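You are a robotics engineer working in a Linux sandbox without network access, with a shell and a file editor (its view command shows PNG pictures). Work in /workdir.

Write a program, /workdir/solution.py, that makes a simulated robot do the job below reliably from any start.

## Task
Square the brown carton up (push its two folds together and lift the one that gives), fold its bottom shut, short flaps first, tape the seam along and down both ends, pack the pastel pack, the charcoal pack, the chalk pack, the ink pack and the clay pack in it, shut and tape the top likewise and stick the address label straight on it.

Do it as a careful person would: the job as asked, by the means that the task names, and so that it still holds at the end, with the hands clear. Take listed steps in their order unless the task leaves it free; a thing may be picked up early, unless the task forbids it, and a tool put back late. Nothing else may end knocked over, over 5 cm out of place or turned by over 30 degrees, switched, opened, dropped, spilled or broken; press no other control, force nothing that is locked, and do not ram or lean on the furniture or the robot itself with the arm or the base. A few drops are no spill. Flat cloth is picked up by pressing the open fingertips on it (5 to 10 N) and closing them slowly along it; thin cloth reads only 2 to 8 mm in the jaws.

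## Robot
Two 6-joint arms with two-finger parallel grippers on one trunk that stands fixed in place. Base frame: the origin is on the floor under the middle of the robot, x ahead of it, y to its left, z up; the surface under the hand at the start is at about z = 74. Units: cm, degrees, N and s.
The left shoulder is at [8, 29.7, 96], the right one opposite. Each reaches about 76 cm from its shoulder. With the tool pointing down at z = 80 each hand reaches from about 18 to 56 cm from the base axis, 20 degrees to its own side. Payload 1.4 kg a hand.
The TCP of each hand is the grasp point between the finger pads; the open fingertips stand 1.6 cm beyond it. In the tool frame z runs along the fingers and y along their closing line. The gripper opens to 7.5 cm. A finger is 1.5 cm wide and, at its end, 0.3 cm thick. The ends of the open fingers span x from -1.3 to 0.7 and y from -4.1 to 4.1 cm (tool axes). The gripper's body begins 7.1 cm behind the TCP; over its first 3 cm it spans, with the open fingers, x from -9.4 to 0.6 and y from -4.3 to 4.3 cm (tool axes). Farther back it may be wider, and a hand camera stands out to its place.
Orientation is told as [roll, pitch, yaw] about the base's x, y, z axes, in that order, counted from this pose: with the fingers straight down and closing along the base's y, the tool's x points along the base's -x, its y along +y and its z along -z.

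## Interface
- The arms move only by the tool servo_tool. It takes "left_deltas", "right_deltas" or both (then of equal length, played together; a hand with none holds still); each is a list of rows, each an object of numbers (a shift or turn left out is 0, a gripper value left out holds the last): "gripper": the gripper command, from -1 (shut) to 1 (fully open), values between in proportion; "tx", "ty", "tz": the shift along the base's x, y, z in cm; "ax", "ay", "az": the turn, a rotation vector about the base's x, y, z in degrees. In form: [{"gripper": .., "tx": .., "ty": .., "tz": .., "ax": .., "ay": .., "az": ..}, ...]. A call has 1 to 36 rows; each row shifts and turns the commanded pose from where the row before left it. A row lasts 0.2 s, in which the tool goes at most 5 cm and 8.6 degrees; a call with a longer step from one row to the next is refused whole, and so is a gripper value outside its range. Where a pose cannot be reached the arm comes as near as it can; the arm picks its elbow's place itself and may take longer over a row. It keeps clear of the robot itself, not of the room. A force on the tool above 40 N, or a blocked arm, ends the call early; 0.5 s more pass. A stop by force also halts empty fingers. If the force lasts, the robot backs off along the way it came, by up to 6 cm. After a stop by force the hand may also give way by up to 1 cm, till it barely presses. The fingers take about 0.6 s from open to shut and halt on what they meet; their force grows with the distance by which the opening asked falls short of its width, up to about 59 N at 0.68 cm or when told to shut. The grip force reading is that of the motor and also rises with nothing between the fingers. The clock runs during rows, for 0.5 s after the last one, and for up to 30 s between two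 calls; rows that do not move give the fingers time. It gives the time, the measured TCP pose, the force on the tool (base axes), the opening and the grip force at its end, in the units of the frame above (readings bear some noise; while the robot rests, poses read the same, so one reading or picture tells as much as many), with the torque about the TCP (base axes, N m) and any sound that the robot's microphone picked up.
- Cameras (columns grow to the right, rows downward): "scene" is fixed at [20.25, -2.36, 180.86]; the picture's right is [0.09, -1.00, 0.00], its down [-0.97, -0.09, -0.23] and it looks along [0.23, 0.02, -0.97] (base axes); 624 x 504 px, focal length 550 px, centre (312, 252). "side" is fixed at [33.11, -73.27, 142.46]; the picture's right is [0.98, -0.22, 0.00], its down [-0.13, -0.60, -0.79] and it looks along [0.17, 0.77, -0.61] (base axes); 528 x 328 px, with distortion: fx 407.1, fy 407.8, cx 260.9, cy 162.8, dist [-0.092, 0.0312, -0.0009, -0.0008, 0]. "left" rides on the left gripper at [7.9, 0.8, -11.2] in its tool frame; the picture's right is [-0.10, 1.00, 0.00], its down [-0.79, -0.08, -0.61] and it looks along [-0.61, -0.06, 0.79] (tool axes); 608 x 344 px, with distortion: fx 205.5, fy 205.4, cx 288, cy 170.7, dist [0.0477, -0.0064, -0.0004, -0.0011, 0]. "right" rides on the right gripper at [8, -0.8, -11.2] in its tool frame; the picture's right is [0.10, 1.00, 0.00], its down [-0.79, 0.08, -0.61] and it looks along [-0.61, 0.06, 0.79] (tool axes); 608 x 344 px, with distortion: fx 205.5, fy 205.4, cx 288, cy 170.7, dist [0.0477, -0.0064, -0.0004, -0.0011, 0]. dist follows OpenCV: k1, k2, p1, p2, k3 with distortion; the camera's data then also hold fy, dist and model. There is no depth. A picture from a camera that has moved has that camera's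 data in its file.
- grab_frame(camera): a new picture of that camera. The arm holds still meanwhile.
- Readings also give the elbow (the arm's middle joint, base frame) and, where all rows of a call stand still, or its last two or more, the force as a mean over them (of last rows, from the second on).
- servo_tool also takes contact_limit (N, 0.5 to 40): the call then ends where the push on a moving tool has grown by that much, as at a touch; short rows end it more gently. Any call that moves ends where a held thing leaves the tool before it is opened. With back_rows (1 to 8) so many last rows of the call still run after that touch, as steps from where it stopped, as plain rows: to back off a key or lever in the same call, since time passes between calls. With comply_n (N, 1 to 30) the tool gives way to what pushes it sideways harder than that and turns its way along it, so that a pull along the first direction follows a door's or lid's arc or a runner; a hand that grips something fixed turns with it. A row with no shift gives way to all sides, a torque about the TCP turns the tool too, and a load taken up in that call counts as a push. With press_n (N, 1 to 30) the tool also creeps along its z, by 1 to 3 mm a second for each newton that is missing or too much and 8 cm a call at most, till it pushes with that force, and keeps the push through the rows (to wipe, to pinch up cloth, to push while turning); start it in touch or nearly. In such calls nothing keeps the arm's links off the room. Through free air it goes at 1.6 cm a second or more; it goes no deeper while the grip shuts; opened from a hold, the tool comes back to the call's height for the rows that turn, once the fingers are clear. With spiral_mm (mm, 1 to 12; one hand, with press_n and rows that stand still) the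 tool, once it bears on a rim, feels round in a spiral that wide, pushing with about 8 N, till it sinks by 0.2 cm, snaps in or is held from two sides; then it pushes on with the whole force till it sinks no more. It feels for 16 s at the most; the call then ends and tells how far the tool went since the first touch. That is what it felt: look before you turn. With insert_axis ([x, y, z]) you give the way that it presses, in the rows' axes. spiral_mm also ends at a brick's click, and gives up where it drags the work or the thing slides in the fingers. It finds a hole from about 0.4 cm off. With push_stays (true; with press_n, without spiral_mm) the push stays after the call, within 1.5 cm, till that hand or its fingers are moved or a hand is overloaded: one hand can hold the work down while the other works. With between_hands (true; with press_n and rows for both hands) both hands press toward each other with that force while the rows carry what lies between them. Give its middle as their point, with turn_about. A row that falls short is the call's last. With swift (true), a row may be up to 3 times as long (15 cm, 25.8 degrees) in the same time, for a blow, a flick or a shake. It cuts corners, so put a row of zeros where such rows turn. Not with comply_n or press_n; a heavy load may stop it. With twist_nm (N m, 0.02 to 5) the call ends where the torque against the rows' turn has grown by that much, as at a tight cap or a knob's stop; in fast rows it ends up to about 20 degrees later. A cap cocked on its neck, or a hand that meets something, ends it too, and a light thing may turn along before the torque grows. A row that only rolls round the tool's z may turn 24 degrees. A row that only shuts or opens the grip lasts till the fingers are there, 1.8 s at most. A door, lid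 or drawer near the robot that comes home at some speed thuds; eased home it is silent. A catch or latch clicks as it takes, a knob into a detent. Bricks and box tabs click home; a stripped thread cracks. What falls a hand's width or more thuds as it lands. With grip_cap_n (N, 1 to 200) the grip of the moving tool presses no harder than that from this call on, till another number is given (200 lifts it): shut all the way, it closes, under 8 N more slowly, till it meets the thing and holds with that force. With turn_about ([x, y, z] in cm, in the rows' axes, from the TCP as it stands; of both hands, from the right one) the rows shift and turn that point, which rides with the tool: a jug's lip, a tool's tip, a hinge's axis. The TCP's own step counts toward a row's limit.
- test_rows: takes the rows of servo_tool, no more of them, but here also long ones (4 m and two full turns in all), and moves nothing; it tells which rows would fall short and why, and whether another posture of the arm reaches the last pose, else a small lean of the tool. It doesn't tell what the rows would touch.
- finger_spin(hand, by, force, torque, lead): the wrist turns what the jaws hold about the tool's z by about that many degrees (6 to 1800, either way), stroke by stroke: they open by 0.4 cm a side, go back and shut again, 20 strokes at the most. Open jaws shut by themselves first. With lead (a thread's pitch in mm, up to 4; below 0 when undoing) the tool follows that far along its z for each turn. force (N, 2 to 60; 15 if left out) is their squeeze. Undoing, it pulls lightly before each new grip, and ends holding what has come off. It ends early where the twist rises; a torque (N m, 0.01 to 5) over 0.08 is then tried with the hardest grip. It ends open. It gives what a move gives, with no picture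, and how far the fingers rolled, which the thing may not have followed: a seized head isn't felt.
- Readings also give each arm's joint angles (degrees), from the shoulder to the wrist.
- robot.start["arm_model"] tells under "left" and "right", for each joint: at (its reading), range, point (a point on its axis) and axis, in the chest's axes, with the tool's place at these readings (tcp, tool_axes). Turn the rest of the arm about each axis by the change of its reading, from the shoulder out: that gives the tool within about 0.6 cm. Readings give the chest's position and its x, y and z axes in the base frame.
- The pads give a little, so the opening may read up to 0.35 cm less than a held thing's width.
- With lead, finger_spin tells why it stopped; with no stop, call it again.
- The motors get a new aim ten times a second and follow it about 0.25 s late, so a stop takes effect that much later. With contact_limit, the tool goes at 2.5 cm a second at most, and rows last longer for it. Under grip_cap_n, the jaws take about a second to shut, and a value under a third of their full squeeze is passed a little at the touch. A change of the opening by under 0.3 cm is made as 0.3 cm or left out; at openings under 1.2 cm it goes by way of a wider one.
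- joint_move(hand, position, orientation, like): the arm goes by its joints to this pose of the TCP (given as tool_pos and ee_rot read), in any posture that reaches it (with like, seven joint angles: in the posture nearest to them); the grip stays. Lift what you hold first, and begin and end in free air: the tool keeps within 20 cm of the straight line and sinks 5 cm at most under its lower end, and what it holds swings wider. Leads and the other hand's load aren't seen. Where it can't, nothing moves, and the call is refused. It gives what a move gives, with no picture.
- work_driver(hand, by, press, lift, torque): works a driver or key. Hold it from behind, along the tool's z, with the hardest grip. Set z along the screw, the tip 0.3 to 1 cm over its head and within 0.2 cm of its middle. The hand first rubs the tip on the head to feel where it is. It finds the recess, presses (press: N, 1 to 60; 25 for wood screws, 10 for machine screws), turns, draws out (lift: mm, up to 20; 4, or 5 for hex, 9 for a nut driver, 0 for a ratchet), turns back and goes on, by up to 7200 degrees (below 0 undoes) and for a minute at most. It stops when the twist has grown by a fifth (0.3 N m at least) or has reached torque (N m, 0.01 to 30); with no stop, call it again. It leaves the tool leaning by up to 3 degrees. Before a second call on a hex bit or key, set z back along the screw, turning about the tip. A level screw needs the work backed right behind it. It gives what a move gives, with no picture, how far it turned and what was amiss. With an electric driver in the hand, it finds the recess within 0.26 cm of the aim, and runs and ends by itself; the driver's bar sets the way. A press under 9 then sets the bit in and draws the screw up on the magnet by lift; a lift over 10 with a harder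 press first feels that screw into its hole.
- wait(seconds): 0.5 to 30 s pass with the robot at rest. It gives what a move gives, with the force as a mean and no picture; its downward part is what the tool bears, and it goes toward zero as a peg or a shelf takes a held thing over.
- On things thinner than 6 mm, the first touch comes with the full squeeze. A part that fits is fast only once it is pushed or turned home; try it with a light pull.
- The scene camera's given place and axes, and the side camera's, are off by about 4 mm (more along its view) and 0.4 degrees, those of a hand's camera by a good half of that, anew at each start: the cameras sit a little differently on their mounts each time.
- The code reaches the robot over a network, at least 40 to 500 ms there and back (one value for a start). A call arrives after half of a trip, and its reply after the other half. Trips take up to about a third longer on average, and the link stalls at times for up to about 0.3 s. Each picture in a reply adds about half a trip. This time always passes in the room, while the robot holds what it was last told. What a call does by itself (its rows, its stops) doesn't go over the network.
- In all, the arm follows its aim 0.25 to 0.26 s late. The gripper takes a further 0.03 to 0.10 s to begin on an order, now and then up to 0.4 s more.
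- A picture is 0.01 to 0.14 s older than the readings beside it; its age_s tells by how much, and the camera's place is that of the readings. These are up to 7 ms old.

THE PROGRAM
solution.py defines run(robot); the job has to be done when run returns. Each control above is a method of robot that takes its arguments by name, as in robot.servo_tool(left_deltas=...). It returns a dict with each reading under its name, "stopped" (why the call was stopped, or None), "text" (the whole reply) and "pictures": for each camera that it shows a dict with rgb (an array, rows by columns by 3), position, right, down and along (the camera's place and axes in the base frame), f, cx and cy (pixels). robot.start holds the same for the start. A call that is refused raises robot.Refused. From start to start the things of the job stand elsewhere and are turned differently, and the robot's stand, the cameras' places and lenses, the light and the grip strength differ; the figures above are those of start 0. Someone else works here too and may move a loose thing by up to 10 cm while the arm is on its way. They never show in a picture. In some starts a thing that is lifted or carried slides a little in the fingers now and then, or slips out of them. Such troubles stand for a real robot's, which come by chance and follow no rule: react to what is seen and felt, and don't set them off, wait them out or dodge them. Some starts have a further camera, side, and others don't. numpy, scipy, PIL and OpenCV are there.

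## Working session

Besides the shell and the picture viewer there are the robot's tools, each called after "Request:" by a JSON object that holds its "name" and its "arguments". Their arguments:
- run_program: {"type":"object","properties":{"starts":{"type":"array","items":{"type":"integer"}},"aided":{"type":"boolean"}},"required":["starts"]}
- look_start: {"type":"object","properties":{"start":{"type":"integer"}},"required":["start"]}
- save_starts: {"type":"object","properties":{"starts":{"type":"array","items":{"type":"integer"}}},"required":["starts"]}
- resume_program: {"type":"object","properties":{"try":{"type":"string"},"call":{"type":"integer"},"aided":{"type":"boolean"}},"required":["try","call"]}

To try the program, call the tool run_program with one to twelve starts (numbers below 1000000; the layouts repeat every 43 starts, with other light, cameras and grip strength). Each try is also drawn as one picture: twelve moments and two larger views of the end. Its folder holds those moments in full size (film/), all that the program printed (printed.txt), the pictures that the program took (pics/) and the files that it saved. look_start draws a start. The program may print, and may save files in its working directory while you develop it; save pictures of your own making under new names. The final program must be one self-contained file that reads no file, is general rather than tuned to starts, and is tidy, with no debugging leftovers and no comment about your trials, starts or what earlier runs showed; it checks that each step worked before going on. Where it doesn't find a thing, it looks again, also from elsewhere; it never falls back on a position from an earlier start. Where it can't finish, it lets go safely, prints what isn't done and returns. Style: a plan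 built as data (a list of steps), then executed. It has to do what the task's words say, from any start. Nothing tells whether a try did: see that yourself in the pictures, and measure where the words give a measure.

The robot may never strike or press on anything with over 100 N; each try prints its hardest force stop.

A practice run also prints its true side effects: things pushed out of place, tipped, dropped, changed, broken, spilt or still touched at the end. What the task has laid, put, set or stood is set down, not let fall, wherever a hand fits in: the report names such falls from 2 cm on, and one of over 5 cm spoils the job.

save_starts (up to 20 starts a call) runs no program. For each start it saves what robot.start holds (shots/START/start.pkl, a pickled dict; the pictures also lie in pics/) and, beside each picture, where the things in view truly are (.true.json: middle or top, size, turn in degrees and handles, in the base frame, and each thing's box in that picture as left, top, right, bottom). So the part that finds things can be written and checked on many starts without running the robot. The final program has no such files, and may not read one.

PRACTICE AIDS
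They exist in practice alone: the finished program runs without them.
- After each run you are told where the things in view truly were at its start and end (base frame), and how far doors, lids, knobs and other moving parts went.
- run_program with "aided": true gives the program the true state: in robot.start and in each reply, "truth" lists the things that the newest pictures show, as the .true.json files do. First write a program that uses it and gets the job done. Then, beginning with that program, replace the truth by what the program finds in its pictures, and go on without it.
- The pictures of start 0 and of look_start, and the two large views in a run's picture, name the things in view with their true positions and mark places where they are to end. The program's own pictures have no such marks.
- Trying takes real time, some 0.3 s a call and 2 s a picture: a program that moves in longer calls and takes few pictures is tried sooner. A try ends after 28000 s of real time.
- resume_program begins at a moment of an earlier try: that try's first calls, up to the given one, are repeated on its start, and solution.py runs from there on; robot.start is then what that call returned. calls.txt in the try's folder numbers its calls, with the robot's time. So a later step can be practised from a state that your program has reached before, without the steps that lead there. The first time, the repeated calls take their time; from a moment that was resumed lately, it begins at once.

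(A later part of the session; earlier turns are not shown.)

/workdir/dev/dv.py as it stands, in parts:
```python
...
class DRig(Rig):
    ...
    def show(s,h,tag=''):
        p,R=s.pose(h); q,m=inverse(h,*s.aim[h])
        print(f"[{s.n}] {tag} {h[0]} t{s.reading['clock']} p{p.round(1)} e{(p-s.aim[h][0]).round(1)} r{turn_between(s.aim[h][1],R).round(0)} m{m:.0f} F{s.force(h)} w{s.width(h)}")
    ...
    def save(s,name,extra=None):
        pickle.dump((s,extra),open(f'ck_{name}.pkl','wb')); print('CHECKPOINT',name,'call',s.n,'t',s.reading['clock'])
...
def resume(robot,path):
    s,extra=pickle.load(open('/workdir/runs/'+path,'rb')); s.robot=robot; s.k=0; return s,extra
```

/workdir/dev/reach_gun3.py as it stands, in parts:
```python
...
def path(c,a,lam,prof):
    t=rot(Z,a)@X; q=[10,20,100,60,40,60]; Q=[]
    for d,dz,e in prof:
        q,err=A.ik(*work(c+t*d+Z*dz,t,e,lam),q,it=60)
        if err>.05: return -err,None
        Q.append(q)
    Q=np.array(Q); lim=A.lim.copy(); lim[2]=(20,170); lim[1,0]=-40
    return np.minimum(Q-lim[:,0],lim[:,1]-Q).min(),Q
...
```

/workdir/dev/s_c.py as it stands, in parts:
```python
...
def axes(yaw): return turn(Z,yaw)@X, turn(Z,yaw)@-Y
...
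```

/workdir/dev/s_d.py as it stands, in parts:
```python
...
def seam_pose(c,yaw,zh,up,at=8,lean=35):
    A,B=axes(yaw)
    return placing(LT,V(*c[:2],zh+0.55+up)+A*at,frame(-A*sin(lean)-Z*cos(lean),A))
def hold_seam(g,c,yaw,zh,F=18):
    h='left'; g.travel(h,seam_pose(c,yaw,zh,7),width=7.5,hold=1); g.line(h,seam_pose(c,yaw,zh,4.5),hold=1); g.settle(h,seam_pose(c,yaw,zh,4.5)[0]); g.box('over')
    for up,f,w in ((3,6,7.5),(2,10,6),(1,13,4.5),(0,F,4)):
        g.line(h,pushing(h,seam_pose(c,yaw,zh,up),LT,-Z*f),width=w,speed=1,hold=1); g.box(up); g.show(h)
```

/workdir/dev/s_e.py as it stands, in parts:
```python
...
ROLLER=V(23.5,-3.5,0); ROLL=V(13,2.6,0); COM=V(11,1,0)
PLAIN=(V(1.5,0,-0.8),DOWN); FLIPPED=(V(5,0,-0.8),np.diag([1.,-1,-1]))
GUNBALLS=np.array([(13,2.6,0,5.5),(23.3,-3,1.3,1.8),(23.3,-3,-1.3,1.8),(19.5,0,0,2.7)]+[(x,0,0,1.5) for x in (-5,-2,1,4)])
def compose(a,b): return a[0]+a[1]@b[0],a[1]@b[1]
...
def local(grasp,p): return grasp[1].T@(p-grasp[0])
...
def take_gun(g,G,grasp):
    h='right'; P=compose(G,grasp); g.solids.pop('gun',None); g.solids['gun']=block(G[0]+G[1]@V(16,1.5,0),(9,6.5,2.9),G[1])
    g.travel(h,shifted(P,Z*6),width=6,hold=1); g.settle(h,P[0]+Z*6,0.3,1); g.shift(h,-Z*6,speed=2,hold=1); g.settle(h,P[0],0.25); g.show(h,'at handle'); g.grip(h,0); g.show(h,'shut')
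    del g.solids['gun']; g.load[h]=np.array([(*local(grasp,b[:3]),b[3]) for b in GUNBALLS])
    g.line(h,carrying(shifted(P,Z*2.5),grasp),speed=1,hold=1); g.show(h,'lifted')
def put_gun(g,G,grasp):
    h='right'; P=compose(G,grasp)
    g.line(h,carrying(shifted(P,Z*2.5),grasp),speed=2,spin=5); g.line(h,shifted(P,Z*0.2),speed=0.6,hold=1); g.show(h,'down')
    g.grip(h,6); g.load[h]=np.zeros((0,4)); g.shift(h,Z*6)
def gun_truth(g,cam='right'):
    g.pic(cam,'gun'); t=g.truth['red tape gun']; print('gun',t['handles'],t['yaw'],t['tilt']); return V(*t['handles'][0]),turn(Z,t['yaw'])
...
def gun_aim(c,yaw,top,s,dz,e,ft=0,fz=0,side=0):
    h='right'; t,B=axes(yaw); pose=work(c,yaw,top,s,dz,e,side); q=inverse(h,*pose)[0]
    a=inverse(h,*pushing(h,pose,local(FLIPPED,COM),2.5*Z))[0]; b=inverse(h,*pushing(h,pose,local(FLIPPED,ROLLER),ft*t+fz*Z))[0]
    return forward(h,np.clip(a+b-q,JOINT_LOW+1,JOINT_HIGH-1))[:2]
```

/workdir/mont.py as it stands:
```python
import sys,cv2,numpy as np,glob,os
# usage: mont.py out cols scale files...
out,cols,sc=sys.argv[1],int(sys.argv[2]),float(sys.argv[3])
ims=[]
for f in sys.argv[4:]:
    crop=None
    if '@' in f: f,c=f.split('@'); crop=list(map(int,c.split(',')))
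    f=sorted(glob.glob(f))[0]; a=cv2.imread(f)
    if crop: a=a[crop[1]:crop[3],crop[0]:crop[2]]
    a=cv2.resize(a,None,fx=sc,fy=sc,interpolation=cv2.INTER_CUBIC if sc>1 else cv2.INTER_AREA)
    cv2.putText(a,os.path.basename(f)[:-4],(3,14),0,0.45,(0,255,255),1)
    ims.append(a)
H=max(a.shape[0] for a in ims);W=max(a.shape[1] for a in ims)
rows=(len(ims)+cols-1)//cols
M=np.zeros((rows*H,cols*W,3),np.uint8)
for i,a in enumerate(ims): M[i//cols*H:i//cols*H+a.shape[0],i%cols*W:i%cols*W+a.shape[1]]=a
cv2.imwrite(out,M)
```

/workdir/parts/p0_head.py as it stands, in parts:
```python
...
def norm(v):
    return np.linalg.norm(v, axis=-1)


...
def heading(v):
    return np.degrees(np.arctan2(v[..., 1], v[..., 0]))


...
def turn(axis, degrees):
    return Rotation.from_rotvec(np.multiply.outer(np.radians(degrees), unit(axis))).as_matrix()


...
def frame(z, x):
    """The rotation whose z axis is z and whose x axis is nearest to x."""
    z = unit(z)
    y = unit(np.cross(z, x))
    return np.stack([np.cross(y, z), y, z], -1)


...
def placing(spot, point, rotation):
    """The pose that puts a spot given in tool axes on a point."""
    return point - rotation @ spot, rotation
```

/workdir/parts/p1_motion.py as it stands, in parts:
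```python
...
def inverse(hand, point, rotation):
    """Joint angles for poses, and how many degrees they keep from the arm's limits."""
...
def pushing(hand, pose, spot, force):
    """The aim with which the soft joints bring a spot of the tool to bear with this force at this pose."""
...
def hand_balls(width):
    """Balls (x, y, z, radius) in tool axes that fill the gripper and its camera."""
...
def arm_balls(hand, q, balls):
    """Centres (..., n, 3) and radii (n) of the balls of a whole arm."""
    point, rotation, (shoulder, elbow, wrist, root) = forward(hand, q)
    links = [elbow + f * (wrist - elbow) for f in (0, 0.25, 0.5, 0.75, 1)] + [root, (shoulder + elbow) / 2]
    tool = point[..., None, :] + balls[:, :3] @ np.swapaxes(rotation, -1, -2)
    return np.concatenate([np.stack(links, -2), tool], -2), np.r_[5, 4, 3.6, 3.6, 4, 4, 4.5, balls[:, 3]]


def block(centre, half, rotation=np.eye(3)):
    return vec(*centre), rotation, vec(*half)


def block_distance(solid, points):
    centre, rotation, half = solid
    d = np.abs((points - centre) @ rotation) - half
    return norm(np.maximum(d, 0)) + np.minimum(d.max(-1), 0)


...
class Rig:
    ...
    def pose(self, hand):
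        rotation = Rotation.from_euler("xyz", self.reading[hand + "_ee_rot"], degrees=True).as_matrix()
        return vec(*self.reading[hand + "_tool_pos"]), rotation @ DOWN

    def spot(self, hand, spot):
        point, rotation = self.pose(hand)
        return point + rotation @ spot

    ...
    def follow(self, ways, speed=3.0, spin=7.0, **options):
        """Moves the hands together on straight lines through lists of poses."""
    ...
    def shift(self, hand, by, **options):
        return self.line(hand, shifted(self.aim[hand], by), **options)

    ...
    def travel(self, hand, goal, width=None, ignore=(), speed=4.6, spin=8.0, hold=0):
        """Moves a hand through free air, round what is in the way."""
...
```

```bash
cd /workdir && cat > dev/reach_anchor.py <<'E'
import sys; sys.path.insert(0,'/workdir/dev')
from s_e import *
import itertools
def grasp(lam,flip=1,x=5): return (V(x,0,-0.8),turn(Y,-lam)@(FLIPPED[1] if flip else DOWN))
def workg(c,yaw,top,s,dz,e,G):
    t,B=axes(yaw); x=-(cos(e)*t+sin(e)*Z); R=frame(np.cross(Z,t),x)
    return compose(placing(ROLLER,V(*c[:2],top+dz)+t*s,R),G)
prof=((-15,-4,72),(-12.4,-4.5,72),(-11.2,1.2,68),(-5,1.2,62),(2,1.2,58),(7,1.2,54),(11.2,1.2,50),(12.4,-2,47),(12.4,-4.5,47),(13,-5,72),(15,6,65))
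fixed=[block((-5,0,86),(20,45,3)),block((-4,0,130),(3,3,45)),block((80,0,69),(70,120,5))]
def rballs(c,yaw,top,G):
    P=[workg(c,yaw,top,*p,G) for p in prof]; q,m=inverse('right',np.array([p[0] for p in P]),np.array([p[1] for p in P]))
    load=np.array([(*local(G,b[:3]),b[3]) for b in GUNBALLS]); b,r=arm_balls('right',q,np.vstack([hand_balls(2.2),load]))
    r=r.copy(); cl=min((block_distance(s,b)-r).min() for s in fixed); r[-len(load):]-=2
    return m.min(),cl,b,r
def lcands():
    out=[]
    for s,b,lean,az,roll in itertools.product((-7,-2,3,8),(-6,6),(20,35,50,62),range(0,360,30),(0,90,180,270)):
        d=turn(Z,az)@X; R=frame(d*sin(lean)-Z*cos(lean),-d)@turn(Z,roll); out.append(((s,b,lean,az,roll),R))
    return np.array([o[0] for o in out]),np.array([o[1] for o in out])
LP,LR=lcands(); HB=hand_balls(0)
def best(c,yaw,top,b,r):
    t,B=axes(yaw); R=turn(Z,yaw)@LR; p=V(*c,top)+LP[:,:1]*t+LP[:,1:2]*B-R[:,:,2]*1.6
    q,m=inverse('left',p,R); ok=m>10
    if not ok.any(): return -99,None
    a,ra=arm_balls('left',q[ok],HB); cl=np.min([(block_distance(s,a)-ra).min(-1) for s in fixed],0)
    own=(block_distance(block((*c,top-9),(11.4,7.9,9),turn(Z,yaw)),a)-ra).min(-1)
    bb=b[3:].reshape(-1,3); rr=np.tile(r,len(b)-3)
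    d=(np.sqrt(np.maximum((a**2).sum(-1)[...,None]+(bb**2).sum(-1)-2*a@bb.T,0))-ra[:,None]-rr).min((1,2))
    d[(cl<1)|(own<-0.9)]=-99; i=d.argmax(); return d[i],LP[ok][i]
if __name__=='__main__':
  for lam in (-25,0,25,45):
    G=grasp(lam)
    for c in ((37,-8),(37,0),(44,-8),(44,0),(44,8)):
      for yaw in range(105,190,15):
        rs=[rballs(c,yaw,top,G) for top in (91.85,84.8)]
        m=min(x[0] for x in rs); cl=min(x[1] for x in rs)
        if m<0 or cl<0: continue
        print('lam',lam,c,yaw,'m %d cl %.0f'%(m,cl),*['| %.1f %s'%best(c,yaw,top,*x[2:]) for top,x in zip((91.85,84.8),rs)],flush=True)
E
time python dev/reach_anchor.py
```

```text
lam 0 (37, -8) 105 m 10 cl 4 | 0.5 [  8   6  35 150 180] | 1.1 [  8   6  50 150 180]
lam 0 (37, -8) 120 m 14 cl 2 | 2.6 [  8   6  62 150 270] | 5.3 [  8   6  62 120 180]
lam 0 (37, -8) 135 m 13 cl 0 | 5.9 [ -2   6  62 120 270] | 5.9 [ -2   6  62 120 270]
lam 0 (37, -8) 150 m 6 cl 0 | 6.0 [ -2   6  50  90 180] | 6.0 [ -2   6  62  90 180]
lam 0 (37, 0) 105 m 18 cl 4 | -1.1 [  8   6  50 180 270] | -1.0 [  8   6  62 180 270]
lam 0 (37, 0) 120 m 22 cl 2 | 1.9 [  8   6  50 150 180] | 2.8 [  8   6  50 150 180]
lam 0 (37, 0) 135 m 21 cl 0 | 5.3 [  8   6  62 120 180] | 4.5 [  8   6  62 120 180]
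lam 0 (37, 0) 150 m 13 cl 0 | 5.9 [ -2   6  62 120 270] | 6.0 [ -2   6  50  90 180]
lam 0 (37, 0) 165 m 8 cl 1 | 6.0 [ -2   6  62  90 180] | 6.0 [ -2   6  62  90 180]
lam 0 (44, -8) 105 m 23 cl 4 | -0.6 [  8   6  62 150   0] | 0.2 [  8   6  35 150 180]
lam 0 (44, -8) 120 m 22 cl 4 | 2.6 [  8   6  62 150 270] | 2.6 [  8   6  62 150 270]
lam 0 (44, -8) 135 m 14 cl 4 | 5.9 [ -2   6  62 120 180] | 5.9 [ -2   6  62 120 180]
lam 0 (44, -8) 150 m 9 cl 4 | 5.9 [ -2   6  62 120 270] | 5.9 [ -2   6  62 120 270]
lam 0 (44, 0) 105 m 25 cl 4 | -1.3 [  8   6  62 180 270] | -0.9 [  8   6  62 180 270]
lam 0 (44, 0) 120 m 26 cl 4 | 0.8 [  8   6  50 150 180] | 1.8 [  8   6  50 150 180]
lam 0 (44, 0) 135 m 22 cl 4 | 4.4 [  8   6  62 120 180] | 5.3 [  8   6  62 120 180]
lam 0 (44, 0) 150 m 14 cl 4 | 5.9 [ -2   6  62 120 270] | 5.9 [ -2   6  62 120 270]
lam 0 (44, 0) 165 m 9 cl 4 | 6.0 [ -2   6  62  90 180] | 6.0 [ -2   6  62  90 180]
lam 0 (44, 0) 180 m 3 cl 4 | 6.0 [ -2   6  62  90 180] | 6.0 [ -2   6  62  90 180]
lam 0 (44, 8) 120 m 29 cl 4 | -0.6 [  8   6  35 150 180] | -0.6 [  8   6  62 180 270]
lam 0 (44, 8) 135 m 32 cl 4 | 2.1 [  8   6  50 150 180] | 2.9 [  8   6  50 150 180]
lam 0 (44, 8) 150 m 22 cl 4 | 5.3 [  3   6  62 120 180] | 5.3 [  8   6  62 120 180]
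lam 0 (44, 8) 165 m 15 cl 4 | 5.9 [ -2   6  62 120 270] | 6.0 [ -2   6  50  90 180]
lam 0 (44, 8) 180 m 10 cl 4 | 6.0 [ -2   6  62  90 180] | 6.0 [ -2   6  62  90 180]
lam 25 (37, -8) 120 m 24 cl 3 | 2.6 [  8   6  50 120 180] | 2.4 [  8   6  62 120 180]
lam 25 (37, -8) 135 m 31 cl 3 | 5.9 [ -2   6  62 120 270] | 5.9 [ -2   6  62 120 270]
lam 25 (37, -8) 150 m 29 cl 2 | 6.0 [ -2   6  50  90 180] | 6.0 [ -2   6  62  90 180]
lam 25 (37, -8) 165 m 13 cl 3 | 6.0 [ -2   6  62  90 180] | 6.0 [ -2   6  62  90 180]
lam 25 (37, -8) 180 m 4 cl 2 | 5.9 [ -2   6  62 120 270] | 5.9 [ -2   6  62 120 270]
lam 25 (37, 0) 135 m 31 cl 3 | 4.0 [  8   6  62 120 180] | 4.2 [  8   6  62 120 180]
lam 25 (37, 0) 150 m 41 cl 2 | 5.9 [ -2   6  62 120 270] | 6.0 [ -2   6  50  90 180]
lam 25 (37, 0) 165 m 27 cl 2 | 6.0 [ -2   6  62  90 180] | 6.0 [ -2   6  62  90 180]
lam 25 (37, 0) 180 m 11 cl 2 | 5.9 [ -2   6  62 120 270] | 5.9 [ -2   6  62 120 270]
lam 25 (44, -8) 120 m 31 cl 4 | 2.2 [  8   6  62 150 270] | 2.3 [  8   6  62 150 270]
lam 25 (44, -8) 135 m 41 cl 4 | 5.8 [ -2   6  62 120 180] | 5.9 [ -2   6  62 120 180]
lam 25 (44, -8) 150 m 29 cl 4 | 5.9 [ -2   6  62 120 270] | 5.9 [ -2   6  62 120 270]
lam 25 (44, -8) 165 m 13 cl 4 | 6.0 [ -2   6  62  90 180] | 6.0 [ -2   6  62  90 180]
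lam 25 (44, -8) 180 m 6 cl 4 | 5.9 [ -2   6  62 120 270] | 5.9 [ -2   6  62 120 270]
lam 25 (44, 0) 135 m 39 cl 4 | 4.1 [  8   6  62 120 180] | 3.2 [  8   6  62 120 180]
lam 25 (44, 0) 150 m 47 cl 4 | 5.9 [ -2   6  62 120 270] | 5.9 [ -2   6  62 120 270]
lam 25 (44, 0) 165 m 27 cl 4 | 6.0 [ -2   6  62  90 180] | 6.0 [ -2   6  62  90 180]
lam 25 (44, 0) 180 m 14 cl 4 | 6.0 [ -2   6  62  90 180] | 6.0 [ -2   6  62  90 180]
lam 25 (44, 8) 150 m 44 cl 4 | 4.8 [  8   6  62 120 180] | 4.9 [  8   6  62 120 180]
lam 25 (44, 8) 165 m 34 cl 4 | 5.9 [ -2   6  62 120 270] | 6.0 [ -2   6  50  90 180]
lam 45 (37, -8) 135 m 8 cl 4 | 5.3 [  3   6  62 120 180] | 5.3 [  8   6  62 120 180]
lam 45 (37, -8) 150 m 22 cl 2 | 6.0 [ -2   6  50  90 180] | 6.0 [ -2   6  62  90 180]
lam 45 (37, -8) 165 m 26 cl 2 | 6.0 [ -2   6  62  90 180] | 6.0 [ -2   6  62  90 180]
lam 45 (37, -8) 180 m 19 cl 2 | 5.9 [ -2   6  62 120 270] | 5.9 [ -2   6  62 120 270]
lam 45 (37, 0) 150 m 16 cl 2 | 5.9 [ -2   6  62 120 270] | 6.0 [ -2   6  50  90 180]
lam 45 (37, 0) 165 m 28 cl 0 | 6.0 [ -2   6  62  90 180] | 6.0 [ -2   6  62  90 180]
lam 45 (37, 0) 180 m 29 cl 2 | 5.9 [ -2   6  62 120 270] | 5.9 [ -2   6  62 120 270]
lam 45 (44, -8) 135 m 14 cl 4 | 4.6 [  8   6  62 120 180] | 5.3 [  8   6  62 120 180]
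lam 45 (44, -8) 150 m 28 cl 4 | 5.9 [ -2   6  62 120 270] | 5.9 [ -2   6  62 120 270]
lam 45 (44, -8) 165 m 26 cl 4 | 6.0 [ -2   6  62  90 180] | 6.0 [ -2   6  62  90 180]
lam 45 (44, 0) 150 m 21 cl 4 | 5.9 [ -2   6  62 120 270] | 5.3 [  3   6  62 120 180]
lam 45 (44, 0) 165 m 9 cl 4 | 6.0 [ -2   6  62  90 180] | 6.0 [ -2   6  62  90 180]
real	0m6.045s
user	0m4.685s
sys	0m1.504s
```

```bash
cd /workdir
cat > dev/reach_sq.py <<'E'
import sys; sys.path.insert(0,'/workdir/dev')
from s_e import *
TIP=V(0,0,1.6)
def sq(h,c,yaw,z,lean,head,pitch=0):
    A,B=axes(yaw); a=A*SIDE[h]; d=turn(Z,head)@X*SIDE[h]
    return placing(TIP,V(*c,z)+a*11.4,turn(d,-pitch*SIDE[h])@frame(-d*sin(lean)-Z*cos(lean),d))
if __name__=='__main__':
  for c in ((36,0),(40,-2),(44,0)):
    for z in (80,83,89,93,97):
        s=f'{c} z{z} '
        for yaw in (90,105,125,145):
            s+=' | yaw %d L %d'%(yaw,inverse('left',*sq('left',c,yaw,z,52,yaw))[1])
            m=[(inverse('right',*sq('right',c,yaw,z,52,hd,p))[1],hd,p) for hd in (90,100,110) for p in (0,10,20) if abs(hd-yaw)<40]
            s+=' R %d (%d,%d)'%max(m)+' [%d]'%inverse('right',*sq('right',c,yaw,z,52,min(yaw,110),10))[1]
        print(s)
  # gun pick margins
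  def grasp(lam,flip=1,x=5): return (V(x,0,-0.8),turn(Y,-lam)@(FLIPPED[1] if flip else DOWN))
  for H in ((26,-45),(34,-42),(42,-38),(34,-20),(42,-20)):
    print(H,'radial %d'%heading(V(H[0]-6,H[1]+30)))
    for lam,fl in ((0,0),(25,0),(0,1),(15,1),(25,1)):
        print('  lam',lam,'flip',fl,' '.join('%4d'%inverse('right',*compose((V(*H,77),turn(Z,a)),grasp(lam,fl,5 if fl else 1.5)))[1] for a in range(-120,121,15)))
  print('               ',' '.join('%4d'%a for a in range(-120,121,15)))
E
python dev/reach_sq.py
```

```text
(36, 0) z80  | yaw 90 L 37 R 37 (90,0) [35] | yaw 105 L 25 R 40 (90,10) [23] | yaw 125 L 10 R 43 (90,20) [16] | yaw 145 L 10 R 21 (110,0) [21]
(36, 0) z83  | yaw 90 L 37 R 37 (90,0) [37] | yaw 105 L 28 R 40 (90,10) [23] | yaw 125 L 12 R 43 (90,20) [16] | yaw 145 L 12 R 21 (110,0) [21]
(36, 0) z89  | yaw 90 L 37 R 40 (90,10) [40] | yaw 105 L 35 R 41 (90,20) [23] | yaw 125 L 21 R 43 (90,20) [16] | yaw 145 L 21 R 21 (110,10) [21]
(36, 0) z93  | yaw 90 L 37 R 41 (90,20) [40] | yaw 105 L 41 R 42 (90,20) [23] | yaw 125 L 28 R 43 (90,20) [16] | yaw 145 L 28 R 21 (110,10) [21]
(36, 0) z97  | yaw 90 L 35 R 43 (90,20) [40] | yaw 105 L 46 R 42 (90,20) [23] | yaw 125 L 36 R 43 (90,20) [14] | yaw 145 L 36 R 21 (110,20) [14]
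(40, -2) z80  | yaw 90 L 38 R 38 (90,10) [38] | yaw 105 L 36 R 40 (90,20) [16] | yaw 125 L 20 R 40 (90,20) [10] | yaw 145 L 18 R 15 (110,0) [15]
(40, -2) z83  | yaw 90 L 38 R 38 (90,20) [38] | yaw 105 L 38 R 40 (90,20) [16] | yaw 125 L 22 R 40 (90,20) [10] | yaw 145 L 20 R 15 (110,10) [15]
(40, -2) z89  | yaw 90 L 38 R 40 (90,20) [38] | yaw 105 L 44 R 40 (90,20) [16] | yaw 125 L 29 R 40 (90,20) [10] | yaw 145 L 27 R 15 (110,10) [15]
(40, -2) z93  | yaw 90 L 38 R 40 (90,20) [38] | yaw 105 L 47 R 40 (90,20) [16] | yaw 125 L 35 R 40 (90,20) [10] | yaw 145 L 34 R 14 (110,20) [10]
(40, -2) z97  | yaw 90 L 36 R 40 (90,20) [38] | yaw 105 L 47 R 40 (90,20) [15] | yaw 125 L 43 R 40 (90,20) [3] | yaw 145 L 41 R 14 (110,20) [0]
(44, 0) z80  | yaw 90 L 37 R 41 (90,20) [39] | yaw 105 L 44 R 41 (90,20) [19] | yaw 125 L 26 R 41 (90,20) [13] | yaw 145 L 21 R 17 (110,10) [17]
(44, 0) z83  | yaw 90 L 37 R 41 (90,20) [39] | yaw 105 L 44 R 41 (90,20) [19] | yaw 125 L 28 R 41 (90,20) [13] | yaw 145 L 23 R 17 (110,10) [17]
(44, 0) z89  | yaw 90 L 37 R 41 (90,20) [39] | yaw 105 L 44 R 41 (90,20) [19] | yaw 125 L 35 R 41 (90,20) [13] | yaw 145 L 30 R 16 (110,20) [9]
(44, 0) z93  | yaw 90 L 37 R 41 (90,20) [39] | yaw 105 L 44 R 41 (90,20) [19] | yaw 125 L 41 R 41 (90,20) [6] | yaw 145 L 36 R 16 (110,20) [-8]
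(44, 0) z97  | yaw 90 L 28 R 41 (90,20) [39] | yaw 105 L 44 R 41 (90,20) [13] | yaw 125 L 48 R 41 (90,20) [-5] | yaw 145 L 43 R 12 (110,20) [-28]
(26, -45) radial -36
  lam 0 flip 0   38   41   44   47   49   49   50   49   47   45   42   38   34   19    3  -13  -32
  lam 25 flip 0   31   31   28   26   24   23   23   24   26   28   30   33   16    0  -14  -28  -42
  lam 0 flip 1   19    4   -9  -24  -39  -54  -55  -40  -25  -11    3   18   33   34   34   33   33
  lam 15 flip 1   29   13   -2  -19  -35  -52  -54  -37  -20   -4   12   28   37   40   43   45   47
  lam 25 flip 1   35   19    1  -16  -34  -52  -53  -35  -17    0   17   34   40   45   49   44   41
(34, -42) radial -23
  lam 0 flip 0   32   46   56   56   55   54   54   54   54   55   56   56   45   30   15    0  -17
  lam 25 flip 0   17   33   44   41   39   37   36   36   37   39   41   44   32   15    0  -15  -29
  lam 0 flip 1   33   18    3  -11  -25  -40  -55  -53  -39  -24   -9    5   20   35   48   47   47
  lam 15 flip 1   41   26   10   -5  -21  -38  -54  -53  -36  -20   -3   12   27   43   54   50   46
  lam 25 flip 1   47   31   14   -2  -20  -37  -54  -52  -35  -18    0   16   33   48   48   41   36
(42, -38) radial -12
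  lam 0 flip 0   19   34   49   48   47   45   44   44   44   45   46   48   50   39   24    9   -6
  lam 25 flip 0    6   22   39   55   57   55   54   53   53   54   56   59   44   28   11   -4  -19
  lam 0 flip 1   44   29   14    0  -15  -30  -44  -59  -49  -34  -20   -5    9   24   39   53   53
  lam 15 flip 1   47   36   20    4  -11  -27  -43  -59  -48  -32  -16    0   15   31   46   44   39
  lam 25 flip 1   42   40   24    7   -9  -26  -43  -59  -48  -31  -15    1   18   35   45   36   29
(34, -20) radial 19
  lam 0 flip 0  -13    3   19   34   49   54   57   56   55   55   55   55   56   57   53   43   29
  lam 25 flip 0  -26  -11    3   19   36   42   39   37   35   35   35   36   37   40   43   29   13
  lam 0 flip 1   45   46   46   31   16    1  -13  -27  -42  -57  -51  -37  -22   -7    7   22   37
  lam 15 flip 1   48   52   52   39   24    8   -7  -24  -40  -56  -50  -34  -17   -1   14   30   45
  lam 25 flip 1   38   43   51   45   29   12   -4  -22  -39  -56  -50  -33  -15    1   19   35   51
(42, -20) radial 15
  lam 0 flip 0  -10    5   21   36   49   47   46   44   43   43   43   44   45   47   49   37   22
  lam 25 flip 0  -21   -7    8   24   41   57   58   56   55   54   55   56   58   58   42   25    9
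  lam 0 flip 1   53   53   42   27   12   -2  -17  -31  -46  -61  -47  -32  -18   -3   11   26   41
  lam 15 flip 1   38   42   47   34   18    2  -13  -29  -45  -61  -46  -30  -14    1   17   33   48
  lam 25 flip 1   26   33   42   38   22    5  -11  -28  -45  -61  -46  -29  -13    4   21   37   43
                -120 -105  -90  -75  -60  -45  -30  -15    0   15   30   45   60   75   90  105  120
```

```bash
cd /workdir && cat > dev/reach_anchor2.py <<'E'
from reach_anchor import *
G=grasp(25)
for c,yaw in (((40,-3),143),((40,-3),150),((37,0),146),((43,0),143)):
  print(c,yaw)
  rs=[rballs(c,yaw,top,G) for top in (91.85,84.8)]; print(' R margin',[(round(x[0]),round(x[1],1)) for x in rs])
  t,B=axes(yaw)
  for s in (-2,3,7):
    line='  s %2d'%s
    for lean,az,roll in ((40,120,0),(50,120,0),(50,135,0),(50,150,0),(50,120,90),(50,120,270),(50,135,270),(40,120,180)):
      d=turn(Z,az+yaw)@X; R=frame(d*sin(lean)-Z*cos(lean),-d)@turn(Z,roll); o=[]
      for top,x in zip((91.85,84.8),rs):
        q,m=inverse('left',V(*c,top)+s*t+6*B-R[:,2]*1.6,R); a,ra=arm_balls('left',q,HB); b,r=x[2][3:].reshape(-1,3),np.tile(x[3],len(x[2])-3)
        o.append((m,(norm(a[:,None]-b)-ra[:,None]-r).min()))
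      line+=' | %d/%d/%d m%d %.1f'%(lean,az,roll,*np.min(o,0))
    print(line)
  # phase 1: how far can the roller go with L on the seam
  for lean in (35,50):
   for top in (91.85,84.8):
    P=seam_pose(c,yaw,top-0.55,0,at=8.5,lean=lean); q,m=inverse('left',*P); a,ra=arm_balls('left',q,hand_balls(4)); o=[]
    for s,e in ((-8,72),(-6,72),(-4,72),(-2,72),(-4,80),(-2,80),(0,80)):
        qq,mm=inverse('right',*workg(c,yaw,top,s,1.2,e,G)); b,r=arm_balls('right',qq,np.vstack([hand_balls(2.2),np.array([(*local(G,b[:3]),b[3]-2) for b in GUNBALLS])]))
        o.append('s%d e%d m%d %.1f'%(s,e,mm,(norm(a[:,None]-b)-ra[:,None]-r).min()))
    print('  seam lean',lean,'m %d'%m,o)
E
cd dev && python reach_anchor2.py
```

```text
(40, -3) 143
 R margin [(41, np.float64(5.1)), (41, np.float64(3.4))]
  s -2 | 40/120/0 m30 0.1 | 50/120/0 m39 1.9 | 50/135/0 m48 0.8 | 50/150/0 m59 -0.3 | 50/120/90 m-38 2.9 | 50/120/270 m34 5.6 | 50/135/270 m45 2.3 | 40/120/180 m12 3.6
  s  3 | 40/120/0 m36 0.4 | 50/120/0 m40 2.0 | 50/135/0 m47 0.9 | 50/150/0 m50 -0.2 | 50/120/90 m-41 2.6 | 50/120/270 m39 5.0 | 50/135/270 m44 2.2 | 40/120/180 m14 3.2
  s  7 | 40/120/0 m38 0.3 | 50/120/0 m40 2.2 | 50/135/0 m46 1.1 | 50/150/0 m40 0.1 | 50/120/90 m-45 2.3 | 50/120/270 m38 4.9 | 50/135/270 m43 3.8 | 40/120/180 m17 3.0
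  seam lean 35 m 60 ['s-8 e72 m70 10.8', 's-6 e72 m70 9.3', 's-4 e72 m71 7.9', 's-2 e72 m70 6.5', 's-4 e80 m67 10.2', 's-2 e80 m68 8.7', 's0 e80 m68 6.8']
  seam lean 35 m 50 ['s-8 e72 m59 10.8', 's-6 e72 m57 9.3', 's-4 e72 m56 7.9', 's-2 e72 m54 6.5', 's-4 e80 m60 10.2', 's-2 e80 m59 8.7', 's0 e80 m57 6.8']
  seam lean 50 m 42 ['s-8 e72 m70 13.3', 's-6 e72 m70 11.9', 's-4 e72 m71 10.5', 's-2 e72 m70 9.0', 's-4 e80 m67 12.6', 's-2 e80 m68 10.6', 's0 e80 m68 8.6']
  seam lean 50 m 32 ['s-8 e72 m59 13.3', 's-6 e72 m57 11.9', 's-4 e72 m56 10.5', 's-2 e72 m54 9.0', 's-4 e80 m60 12.6', 's-2 e80 m59 10.6', 's0 e80 m57 8.6']
(40, -3) 150
 R margin [(46, np.float64(4.8)), (39, np.float64(3.4))]
  s -2 | 40/120/0 m39 0.1 | 50/120/0 m43 1.9 | 50/135/0 m53 0.8 | 50/150/0 m58 -0.3 | 50/120/90 m-28 2.9 | 50/120/270 m41 5.6 | 50/135/270 m49 2.3 | 40/120/180 m3 3.6
  s  3 | 40/120/0 m44 0.4 | 50/120/0 m43 2.0 | 50/135/0 m52 0.9 | 50/150/0 m45 -0.2 | 50/120/90 m-29 2.6 | 50/120/270 m41 5.0 | 50/135/270 m48 2.2 | 40/120/180 m4 3.2
  s  7 | 40/120/0 m47 0.3 | 50/120/0 m43 2.2 | 50/135/0 m42 1.1 | 50/150/0 m36 0.1 | 50/120/90 m-30 2.3 | 50/120/270 m40 4.9 | 50/135/270 m46 3.8 | 40/120/180 m6 3.0
  seam lean 35 m 60 ['s-8 e72 m65 10.8', 's-6 e72 m68 9.3', 's-4 e72 m70 7.9', 's-2 e72 m70 6.5', 's-4 e80 m62 10.2', 's-2 e80 m64 8.7', 's0 e80 m66 6.8']
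  seam lean 35 m 51 ['s-8 e72 m61 10.8', 's-6 e72 m59 9.3', 's-4 e72 m57 7.9', 's-2 e72 m55 6.5', 's-4 e80 m62 10.2', 's-2 e80 m60 8.7', 's0 e80 m58 6.8']
  seam lean 50 m 44 ['s-8 e72 m65 13.3', 's-6 e72 m68 11.9', 's-4 e72 m70 10.5', 's-2 e72 m70 9.0', 's-4 e80 m62 12.6', 's-2 e80 m64 10.6', 's0 e80 m66 8.6']
  seam lean 50 m 35 ['s-8 e72 m61 13.3', 's-6 e72 m59 11.9', 's-4 e72 m57 10.5', 's-2 e72 m55 9.0', 's-4 e80 m62 12.6', 's-2 e80 m60 10.6', 's0 e80 m58 8.6']
(37, 0) 146
 R margin [(39, np.float64(2.4)), (39, np.float64(2.4))]
  s -2 | 40/120/0 m38 0.1 | 50/120/0 m41 1.9 | 50/135/0 m49 0.8 | 50/150/0 m50 -0.3 | 50/120/90 m-37 2.9 | 50/120/270 m39 5.6 | 50/135/270 m45 2.3 | 40/120/180 m11 3.6
  s  3 | 40/120/0 m41 0.4 | 50/120/0 m40 2.0 | 50/135/0 m46 0.9 | 50/150/0 m38 -0.2 | 50/120/90 m-41 2.6 | 50/120/270 m39 5.0 | 50/135/270 m44 2.2 | 40/120/180 m14 3.2
  s  7 | 40/120/0 m42 0.3 | 50/120/0 m40 2.2 | 50/135/0 m37 1.1 | 50/150/0 m29 0.1 | 50/120/90 m-44 2.3 | 50/120/270 m38 4.9 | 50/135/270 m43 3.8 | 40/120/180 m18 3.0
  seam lean 35 m 51 ['s-8 e72 m70 10.8', 's-6 e72 m71 9.3', 's-4 e72 m71 7.9', 's-2 e72 m70 6.5', 's-4 e80 m68 10.2', 's-2 e80 m68 8.7', 's0 e80 m68 6.8']
  seam lean 35 m 40 ['s-8 e72 m57 10.8', 's-6 e72 m56 9.3', 's-4 e72 m55 7.9', 's-2 e72 m54 6.5', 's-4 e80 m59 10.2', 's-2 e80 m57 8.7', 's0 e80 m56 6.8']
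  seam lean 50 m 34 ['s-8 e72 m70 13.3', 's-6 e72 m71 11.9', 's-4 e72 m71 10.5', 's-2 e72 m70 9.0', 's-4 e80 m68 12.6', 's-2 e80 m68 10.6', 's0 e80 m68 8.6']
  seam lean 50 m 24 ['s-8 e72 m57 13.3', 's-6 e72 m56 11.9', 's-4 e72 m55 10.5', 's-2 e72 m54 9.0', 's-4 e80 m59 12.6', 's-2 e80 m57 10.6', 's0 e80 m56 8.6']
(43, 0) 143
 R margin [(45, np.float64(7.2)), (45, np.float64(4.2))]
  s -2 | 40/120/0 m23 0.1 | 50/120/0 m30 1.9 | 50/135/0 m45 0.8 | 50/150/0 m55 -0.3 | 50/120/90 m-46 2.9 | 50/120/270 m22 4.3 | 50/135/270 m43 2.3 | 40/120/180 m18 3.6
  s  3 | 40/120/0 m29 0.4 | 50/120/0 m34 2.0 | 50/135/0 m44 0.9 | 50/150/0 m54 -0.2 | 50/120/90 m-50 2.6 | 50/120/270 m29 5.0 | 50/135/270 m42 2.2 | 40/120/180 m21 3.2
  s  7 | 40/120/0 m32 0.3 | 50/120/0 m35 2.2 | 50/135/0 m43 1.1 | 50/150/0 m45 0.1 | 50/120/90 m-54 2.3 | 50/120/270 m31 4.9 | 50/135/270 m41 3.8 | 40/120/180 m25 3.0
  seam lean 35 m 60 ['s-8 e72 m69 10.8', 's-6 e72 m70 9.3', 's-4 e72 m71 7.9', 's-2 e72 m71 6.5', 's-4 e80 m67 10.2', 's-2 e80 m68 8.7', 's0 e80 m68 6.8']
  seam lean 35 m 50 ['s-8 e72 m68 10.8', 's-6 e72 m66 9.3', 's-4 e72 m65 7.9', 's-2 e72 m63 6.5', 's-4 e80 m69 10.2', 's-2 e80 m67 8.7', 's0 e80 m66 6.8']
  seam lean 50 m 41 ['s-8 e72 m69 13.3', 's-6 e72 m70 11.9', 's-4 e72 m71 10.5', 's-2 e72 m71 9.0', 's-4 e80 m67 12.6', 's-2 e80 m68 10.6', 's0 e80 m68 8.6']
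  seam lean 50 m 32 ['s-8 e72 m68 13.3', 's-6 e72 m66 11.9', 's-4 e72 m65 10.5', 's-2 e72 m63 9.0', 's-4 e80 m69 12.6', 's-2 e80 m67 10.6', 's0 e80 m66 8.6']
```

```bash
cd /workdir && cat > dev/s_f.py <<'E'
import s_e
from s_e import *
TIP=V(0,0,1.6)
FLIPPED=s_e.FLIPPED=(V(5,0,-0.8),turn(Y,-25)@np.diag([1.,-1,-1]))
def sq_pose(h,c,yaw,z,out=0,lean=52,side=0):
    A,B=axes(yaw); a=A*SIDE[h]; d=turn(Z,yaw if h=='left' else min(yaw,100))@X*SIDE[h]
    R=frame(-d*sin(lean)-Z*cos(lean),d)
    if h=='right': R=turn(d,10)@R
    return placing(TIP,V(*c[:2],z)+a*(11.4+0.6+out)+B*side,R)
def sq_aim(h,c,yaw,z,F,**k): return pushing(h,sq_pose(h,c,yaw,z,**k),TIP,-axes(yaw)[0]*SIDE[h]*F)
def carton(g,c,yaw,top=96): g.solids['carton']=block((c[0],c[1],(74+top)/2),(11.4,7.9,(top-74)/2),turn(Z,yaw))
def steer(g,c,yaw,z,c2,yaw2,F=4):
    for h in SIDE: g.travel(h,sq_pose(h,c,yaw,z,2.5),width=7.5 if h=='left' else 0,hold=1)
    g.follow({h:[sq_aim(h,c,yaw,z,0),sq_aim(h,c,yaw,z,F)] for h in SIDE},speed=1,hold=1); g.box('squeezed')
    for h in SIDE: g.show(h)
    g.follow({h:[sq_aim(h,V(*c[:2])+f*(V(*c2[:2])-c[:2]),yaw+f*(yaw2-yaw),z,F) for f in np.linspace(0.2,1,5)] for h in SIDE},speed=1.2,spin=4,hold=2); g.box('steered')
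    g.follow({h:[sq_aim(h,c2,yaw2,z,0),sq_pose(h,c2,yaw2,z,3)] for h in SIDE},speed=1.2); return g.box('free')
def anchor_pose(c,yaw,top,up):
    t,B=axes(yaw); d=turn(Z,yaw+120)@X
    return placing(TIP,V(*c[:2],top+0.4+up)+3*t+6*B,frame(d*sin(50)-Z*cos(50),-d)@turn(Z,270))
def roller(g,c,yaw,top):
    t,B=axes(yaw); d=g.spot('right',local(FLIPPED,ROLLER))-V(*c[:2],top); x=g.pose('right')[1]@FLIPPED[1].T@X
    return V(d@t,d[2],d@B,np.degrees(np.arctan2(-x[2],-x@t)))
E
cat > solution.py <<'E'
import sys; sys.path.insert(0,'/workdir/dev')
from s_f import *
def run(robot):
    g,(c,yaw)=resume(robot,'045_start39/ck_roof.pkl')
    c,yaw=g.box('roof'); carton(g,c,yaw); g.solids['shirt']=block((50,-56,76),(10,10,3))
    c,yaw=steer(g,c,yaw,87,(41,-2),145); carton(g,c,yaw); g.save('steered',(c,yaw))
    G=(V(33.2,-34.6,76.9),turn(Z,13))
    take_gun(g,G,PLAIN)
    G=placing(ROLL,V(46,-30,76.9),turn(Z,52)); put_gun(g,G,PLAIN); G2=gun_truth(g); print(G[0])
    take_gun(g,G2,FLIPPED); gun_truth(g)
    g.shift('right',Z*6)
    hold_seam(g,c,yaw,91.3); c,yaw=g.box('held'); carton(g,c,yaw,92)
    g.travel('right',gun_aim(c,yaw,91.85,-16,-4.5,72),hold=2); g.show('right','ready'); print(roller(g,c,yaw,91.85))
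    gun_truth(g); g.pic('scene'); g.pic('left')
    g.save('gun',(c,yaw))
E
tail -5 runs/045_start39/printed.txt | cut -c1-200; grep CHECK runs/045_start39/printed.txt
```

```text
1 c [36.5 -0.2 86.6] yaw 124.0 axis [[0.0, 0.0, 1.0]] shear 87.4 bb88 fb90 lb96 rb91 F [ 0.  1. 15.] [-0.  1. -0.]
[159]  l t212.0 p[31.9  7.4 94. ] e[ 3.3 -2.9  4. ] r[ -7. -10.  -1.] m50 F[ 0.3  0.8 15. ] w4.43
0 c [36.6 -0.2 86.6] yaw 124.0 axis [[0.0, 0.0, 1.0]] shear 87.5 bb89 fb90 lb96 rb91 F [-1.  1. 22.] [ 1.  0. -1.]
[161]  l t213.8 p[31.6  7.7 93.4] e[ 4.7 -4.1  5.6] r[-11. -14.  -1.] m49 F[-1.   1.3 22. ] w4.06
CHECKPOINT seam call 163 t 213.8
CHECKPOINT roof call 148 t 201.9
CHECKPOINT seam call 163 t 213.8
```

Request:
{"name": "resume_program", "arguments": {"try": "045_start39", "call": 148, "aided": true}}

```text
start 39: the program ran to its end; ended at 276 s after 48 calls; force stops 0; side effects: parcel gun is still touched; parcel back bottom is still touched; picture: runs/049_start39/film.png
truly, at the start (base frame, cm): brown carton middle [33.1, 3.2, 74.2], turned -80.0 degrees; pastel pack middle [41.2, 26.0, 75.2], turned -178.0 degrees; brown carton inside top [28.7, 2.5, 81.8], turned -80.0 degrees; charcoal pack middle [30.7, 37.0, 75.1], turned 94.0 degrees; chalk pack middle [55.1, 13.8, 75.4], turned -60.0 degrees; ink pack middle [63.8, 33.4, 76.0], turned -92.0 degrees; clay pack middle [63.3, 2.5, 75.2], turned -75.0 degrees; address label middle [68.5, -21.7, 81.5], turned -100.0 degrees; brown carton front bottom flap middle [24.3, 1.8, 74.2], turned to 0.0 degrees (shut 90.0, open 0.0); brown carton left bottom flap middle [24.1, 5.3, 74.8], turned to 0.0 degrees (shut 90.0, open 0.0); brown carton back bottom flap middle [26.8, -13.0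, 75.1], turned to 0.0 degrees (shut 90.0, open 0.0); brown carton left wall middle [32.5, 6.7, 74.8], turned to 2.0 degrees (shut 90.0, open 0.0); brown carton back wall middle [35.6, -11.5, 75.1], turned to 178.0 degrees (shut 90.0, open 0.0); brown carton right bottom flap middle [27.8, -16.4, 74.4], turned to -0.0 degrees (shut 90.0, open 0.0); brown carton right wall middle [36.2, -15.0, 74.4], turned to 2.0 degrees (shut 90.0, open 0.0); brown carton front top flap middle [41.8, 4.7, 74.2], turned to 0.0 degrees (shut 90.0, open 0.0)
truly, at the end (base frame, cm): brown carton middle [38.1, -9.4, 86.6], turned -28.0 degrees; pastel pack middle [41.2, 26.0, 75.2], turned -178.0 degrees; brown carton inside top [41.6, -2.6, 91.1], turned -28.0 degrees; charcoal pack middle [30.7, 37.0, 75.1], turned 94.0 degrees; chalk pack middle [55.1, 13.8, 75.4], turned -60.0 degrees; ink pack middle [63.8, 33.4, 76.0], turned -92.0 degrees; clay pack middle [63.3, 2.5, 75.2], turned -75.0 degrees; address label middle [68.5, -21.7, 81.5], turned -100.0 degrees; brown carton left wall middle [32.0, 2.5, 86.6], turned to 87.4 degrees (shut 90.0, open 0.0); red tape gun middle [55.1, -10.9, 100.5], turned -44.0 degrees; brown carton left bottom flap middle [35.3, 0.6, 91.0], turned to 95.2 degrees (shut 90.0, open 0.0); brown carton left top flap middle [32.0, 2.5, 78.2], turned to 0.0 degrees (shut 90.0, open 0.0); brown carton right bottom flap middle [48.5, -6.0, 91.2], turned to 91.3 degrees (shut 90.0, open 0.0); brown carton back bottom flap middle [44.3, 1.2, 93.9], turned to 54.5 degrees (shut 90.0, open 0.0); brown carton back wall middle [45.8, 3.9, 86.6], turned to 92.6 degrees (shut 90.0, open 0.0); brown carton front bottom flap middle [39.4, -6.8, 94.2], turned to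 48.5 degrees (shut 90.0, open 0.0)
truly, parts that move: brown carton front bottom flap turns from 90 (shut) to 0 (open) degrees: 0 at the start, -1.1 to 90.4 on the way, 48.5 at the end; brown carton left bottom flap turns from 90 (shut) to 0 (open) degrees: 0 at the start, 0 to 95.9 on the way, 95.2 at the end; brown carton back bottom flap turns from 90 (shut) to 0 (open) degrees: 0 at the start, -1.1 to 90.4 on the way, 54.5 at the end; brown carton left wall turns from 90 (shut) to 0 (open) degrees: 2 at the start, 2 to 92.4 on the way, 87.4 at the end; brown carton back wall turns from 90 (shut) to 0 (open) degrees: 178 at the start, 87.6 to 178 on the way, 92.6 at the end; brown carton right bottom flap turns from 90 (shut) to 0 (open) degrees: -0 at the start, -0 to 91.5 on the way, 91.3 at the end; brown carton right wall turns from 90 (shut) to 0 (open) degrees: 2 at the start, 2 to 92.4 on the way, 87.4 at the end; brown carton front top flap turns from 90 (shut) to 0 (open) degrees: 0 at the start, -1.4 to 1.3 on the way, 1.3 at the end
.0 p[30.  10.8 88.1] e[-1.1  1.2 -1.7] r[3. 1. 1.] m21 F[-3.5  4.   1.2] w7.5
[153]  r t211.0 p[ 42.7 -11.5  87.6] e[ 0.9 -1.  -0.7] r[-2. -1. -1.] m31 F[ 4.1 -1.7  0.2] w0.0
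steered c [40.6 -0.8 86.9] yaw 145.0 axis [[-0.02, 0.01, 1.0]] shear 87.4 fb52 lb96 rb91 F [-4.  6. -0.] [-1. -2.  0.]
free c [40.7 -0.8 86.6] yaw 146.0 axis [[0.0, 0.0, 1.0]] shear 87.4 fb52 lb96 rb91 F [ 3. -2.  0.] [-5.  1. -0.]
CHECKPOINT steered call 157 t 216.3
[162] at handle r t225.7 p[ 34.8 -34.2  76.1] e[ 0.1 -0.   0.2] r[ 0. -1.  0.] m56 F[-3.2 -0.5  0.5] w6.02
[163] shut r t227.5 p[ 34.7 -34.2  76.2] e[-0.   0.1  0.3] r[ 1. -1.  0.] m56 F[-2.4 -0.3  1.8] w2.2
[164] lifted r t229.2 p[ 33.9 -34.1  77.7] e[-2.2  0.1 -1.5] r[0. 5. 0.] m55 F[-0.5  0.3 -6.9] w2.18
[166] down r t233.4 p[ 41.1 -40.3  77. ] e[0.1 0.3 0.7] r[ 0. -1. -0.] m51 F[-1.5  1.6  0.7] w2.18
gun [[39.5, -41.0, 76.9]] 48.0 0
[ 40.05 -41.84  76.9 ]
[175] at handle r t250.1 p[ 42.6 -37.2  75.9] e[-0.3 -0.2  0.2] r[-1. -0.  0.] m12 F[-1.5  0.9  2.5] w5.98
[176] shut r t251.9 p[ 42.6 -37.2  76. ] e[-0.2 -0.2  0.3] r[-1. -0. -0.] m12 F[-0.3  0.3  2.3] w2.18
[177] lifted r t253.7 p[ 42.2 -37.   77.6] e[-2.  -0.1 -2.8] r[-2.  6. -1.] m12 F[ 0.4  0.3 -5.5] w2.18
gun [[39.1, -40.5, 78.5]] 46.0 1
over c [41.8 -2.8 86.6] yaw 152.0 axis [[0.0, 0.0, 1.0]] shear 87.4 bb52 fb48 lb95 rb91 F [-0. -0.  1.] [ 0. -0. -5.]
3 c [41.8 -2.8 86.6] yaw 152.0 axis [[0.0, 0.0, 1.0]] shear 87.4 bb52 fb48 lb95 F [ 0. -0.  1.] [-1.  0. -5.]
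[185]  l t263.5 p[32.5  4.9 94.9] e[ 0.6 -0.6  0.9] r[-1. -3. -1.] m51 F[ 0.1 -0.3  1.3] w7.5
2 c [41.8 -2.8 86.6] yaw 152.0 axis [[0.0, 0.0, 1.0]] shear 87.4 bb52 fb48 lb95 F [ 0. -0.  1.] [-1. -0. -5.]
[187]  l t265.1 p[31.5  6.  92.4] e[ 0.7 -0.7  0.8] r[-0. -3. -1.] m51 F[ 0.5 -0.4  1.4] w6.0
1 c [41.8 -2.8 86.6] yaw 152.0 axis [[0.0, 0.0, 1.0]] shear 87.4 bb52 fb48 lb95 F [-0. -0.  0.] [ 0.  1. -5.]
[189]  l t266.7 p[30.3  7.  90.4] e[ 0.6 -0.5  0.8] r[-0. -2. -1.] m52 F[-0.2 -0.1  0.4] w4.5
0 c [41.9 -2.8 86.6] yaw 152.0 axis [[0.0, 0.0, 1.0]] shear 87.4 bb53 fb48 lb95 F [ 0. -2.  2.] [-0.  0. -5.]
[191]  l t268.5 p[28.9  8.3 88.2] e[ 0.8 -0.8  0.9] r[-1. -3. -1.] m51 F[ 0.3 -1.6  2. ] w4.0
held c [41.9 -2.8 86.6] yaw 152.0 axis [[0.0, 0.0, 1.0]] shear 87.4 bb54 fb48 lb95 F [ 0. -2.  2.] [-0.  0. -5.]
[193] ready r t275.6 p[ 53.8  -8.5 104.6] e[-1.1 -0.3 -3.8] r[-1.  9. -1.] m54 F[ 2.8  0.5 -2.8] w2.18
[-14.25  -6.01  -1.    76.11]
gun [[52.0, -8.3, 109.1]] -44.0 87
CHECKPOINT gun call 196 t 275.6
```

```bash
cd /workdir && R=runs/049_start39; ls $R/film; sed -n '176,190p' $R/calls.txt | cut -c1-100; python mont.py v/a.png 4 1.2 $(for f in $(ls $R/film/* | tail -8); do echo $f@180,100,500,380; done)
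```

```text
00_171s.png
01_191s.png
02_202s.png
03_202s.png
04_214s.png
05_229s.png
06_244s.png
07_262s.png
08_265s.png
09_269s.png
10_269s.png
11_276s.png
176 251.9 s servo_tool
177 253.7 s servo_tool
178 253.8 s grab_frame
179 254.9 s servo_tool
180 259.6 s servo_tool
181 260.6 s servo_tool
182 261.7 s servo_tool
183 261.8 s grab_frame
184 263.5 s servo_tool
185 263.6 s grab_frame
186 265.1 s servo_tool
187 265.2 s grab_frame
188 266.7 s servo_tool
189 266.8 s grab_frame
190 268.5 s servo_tool
```

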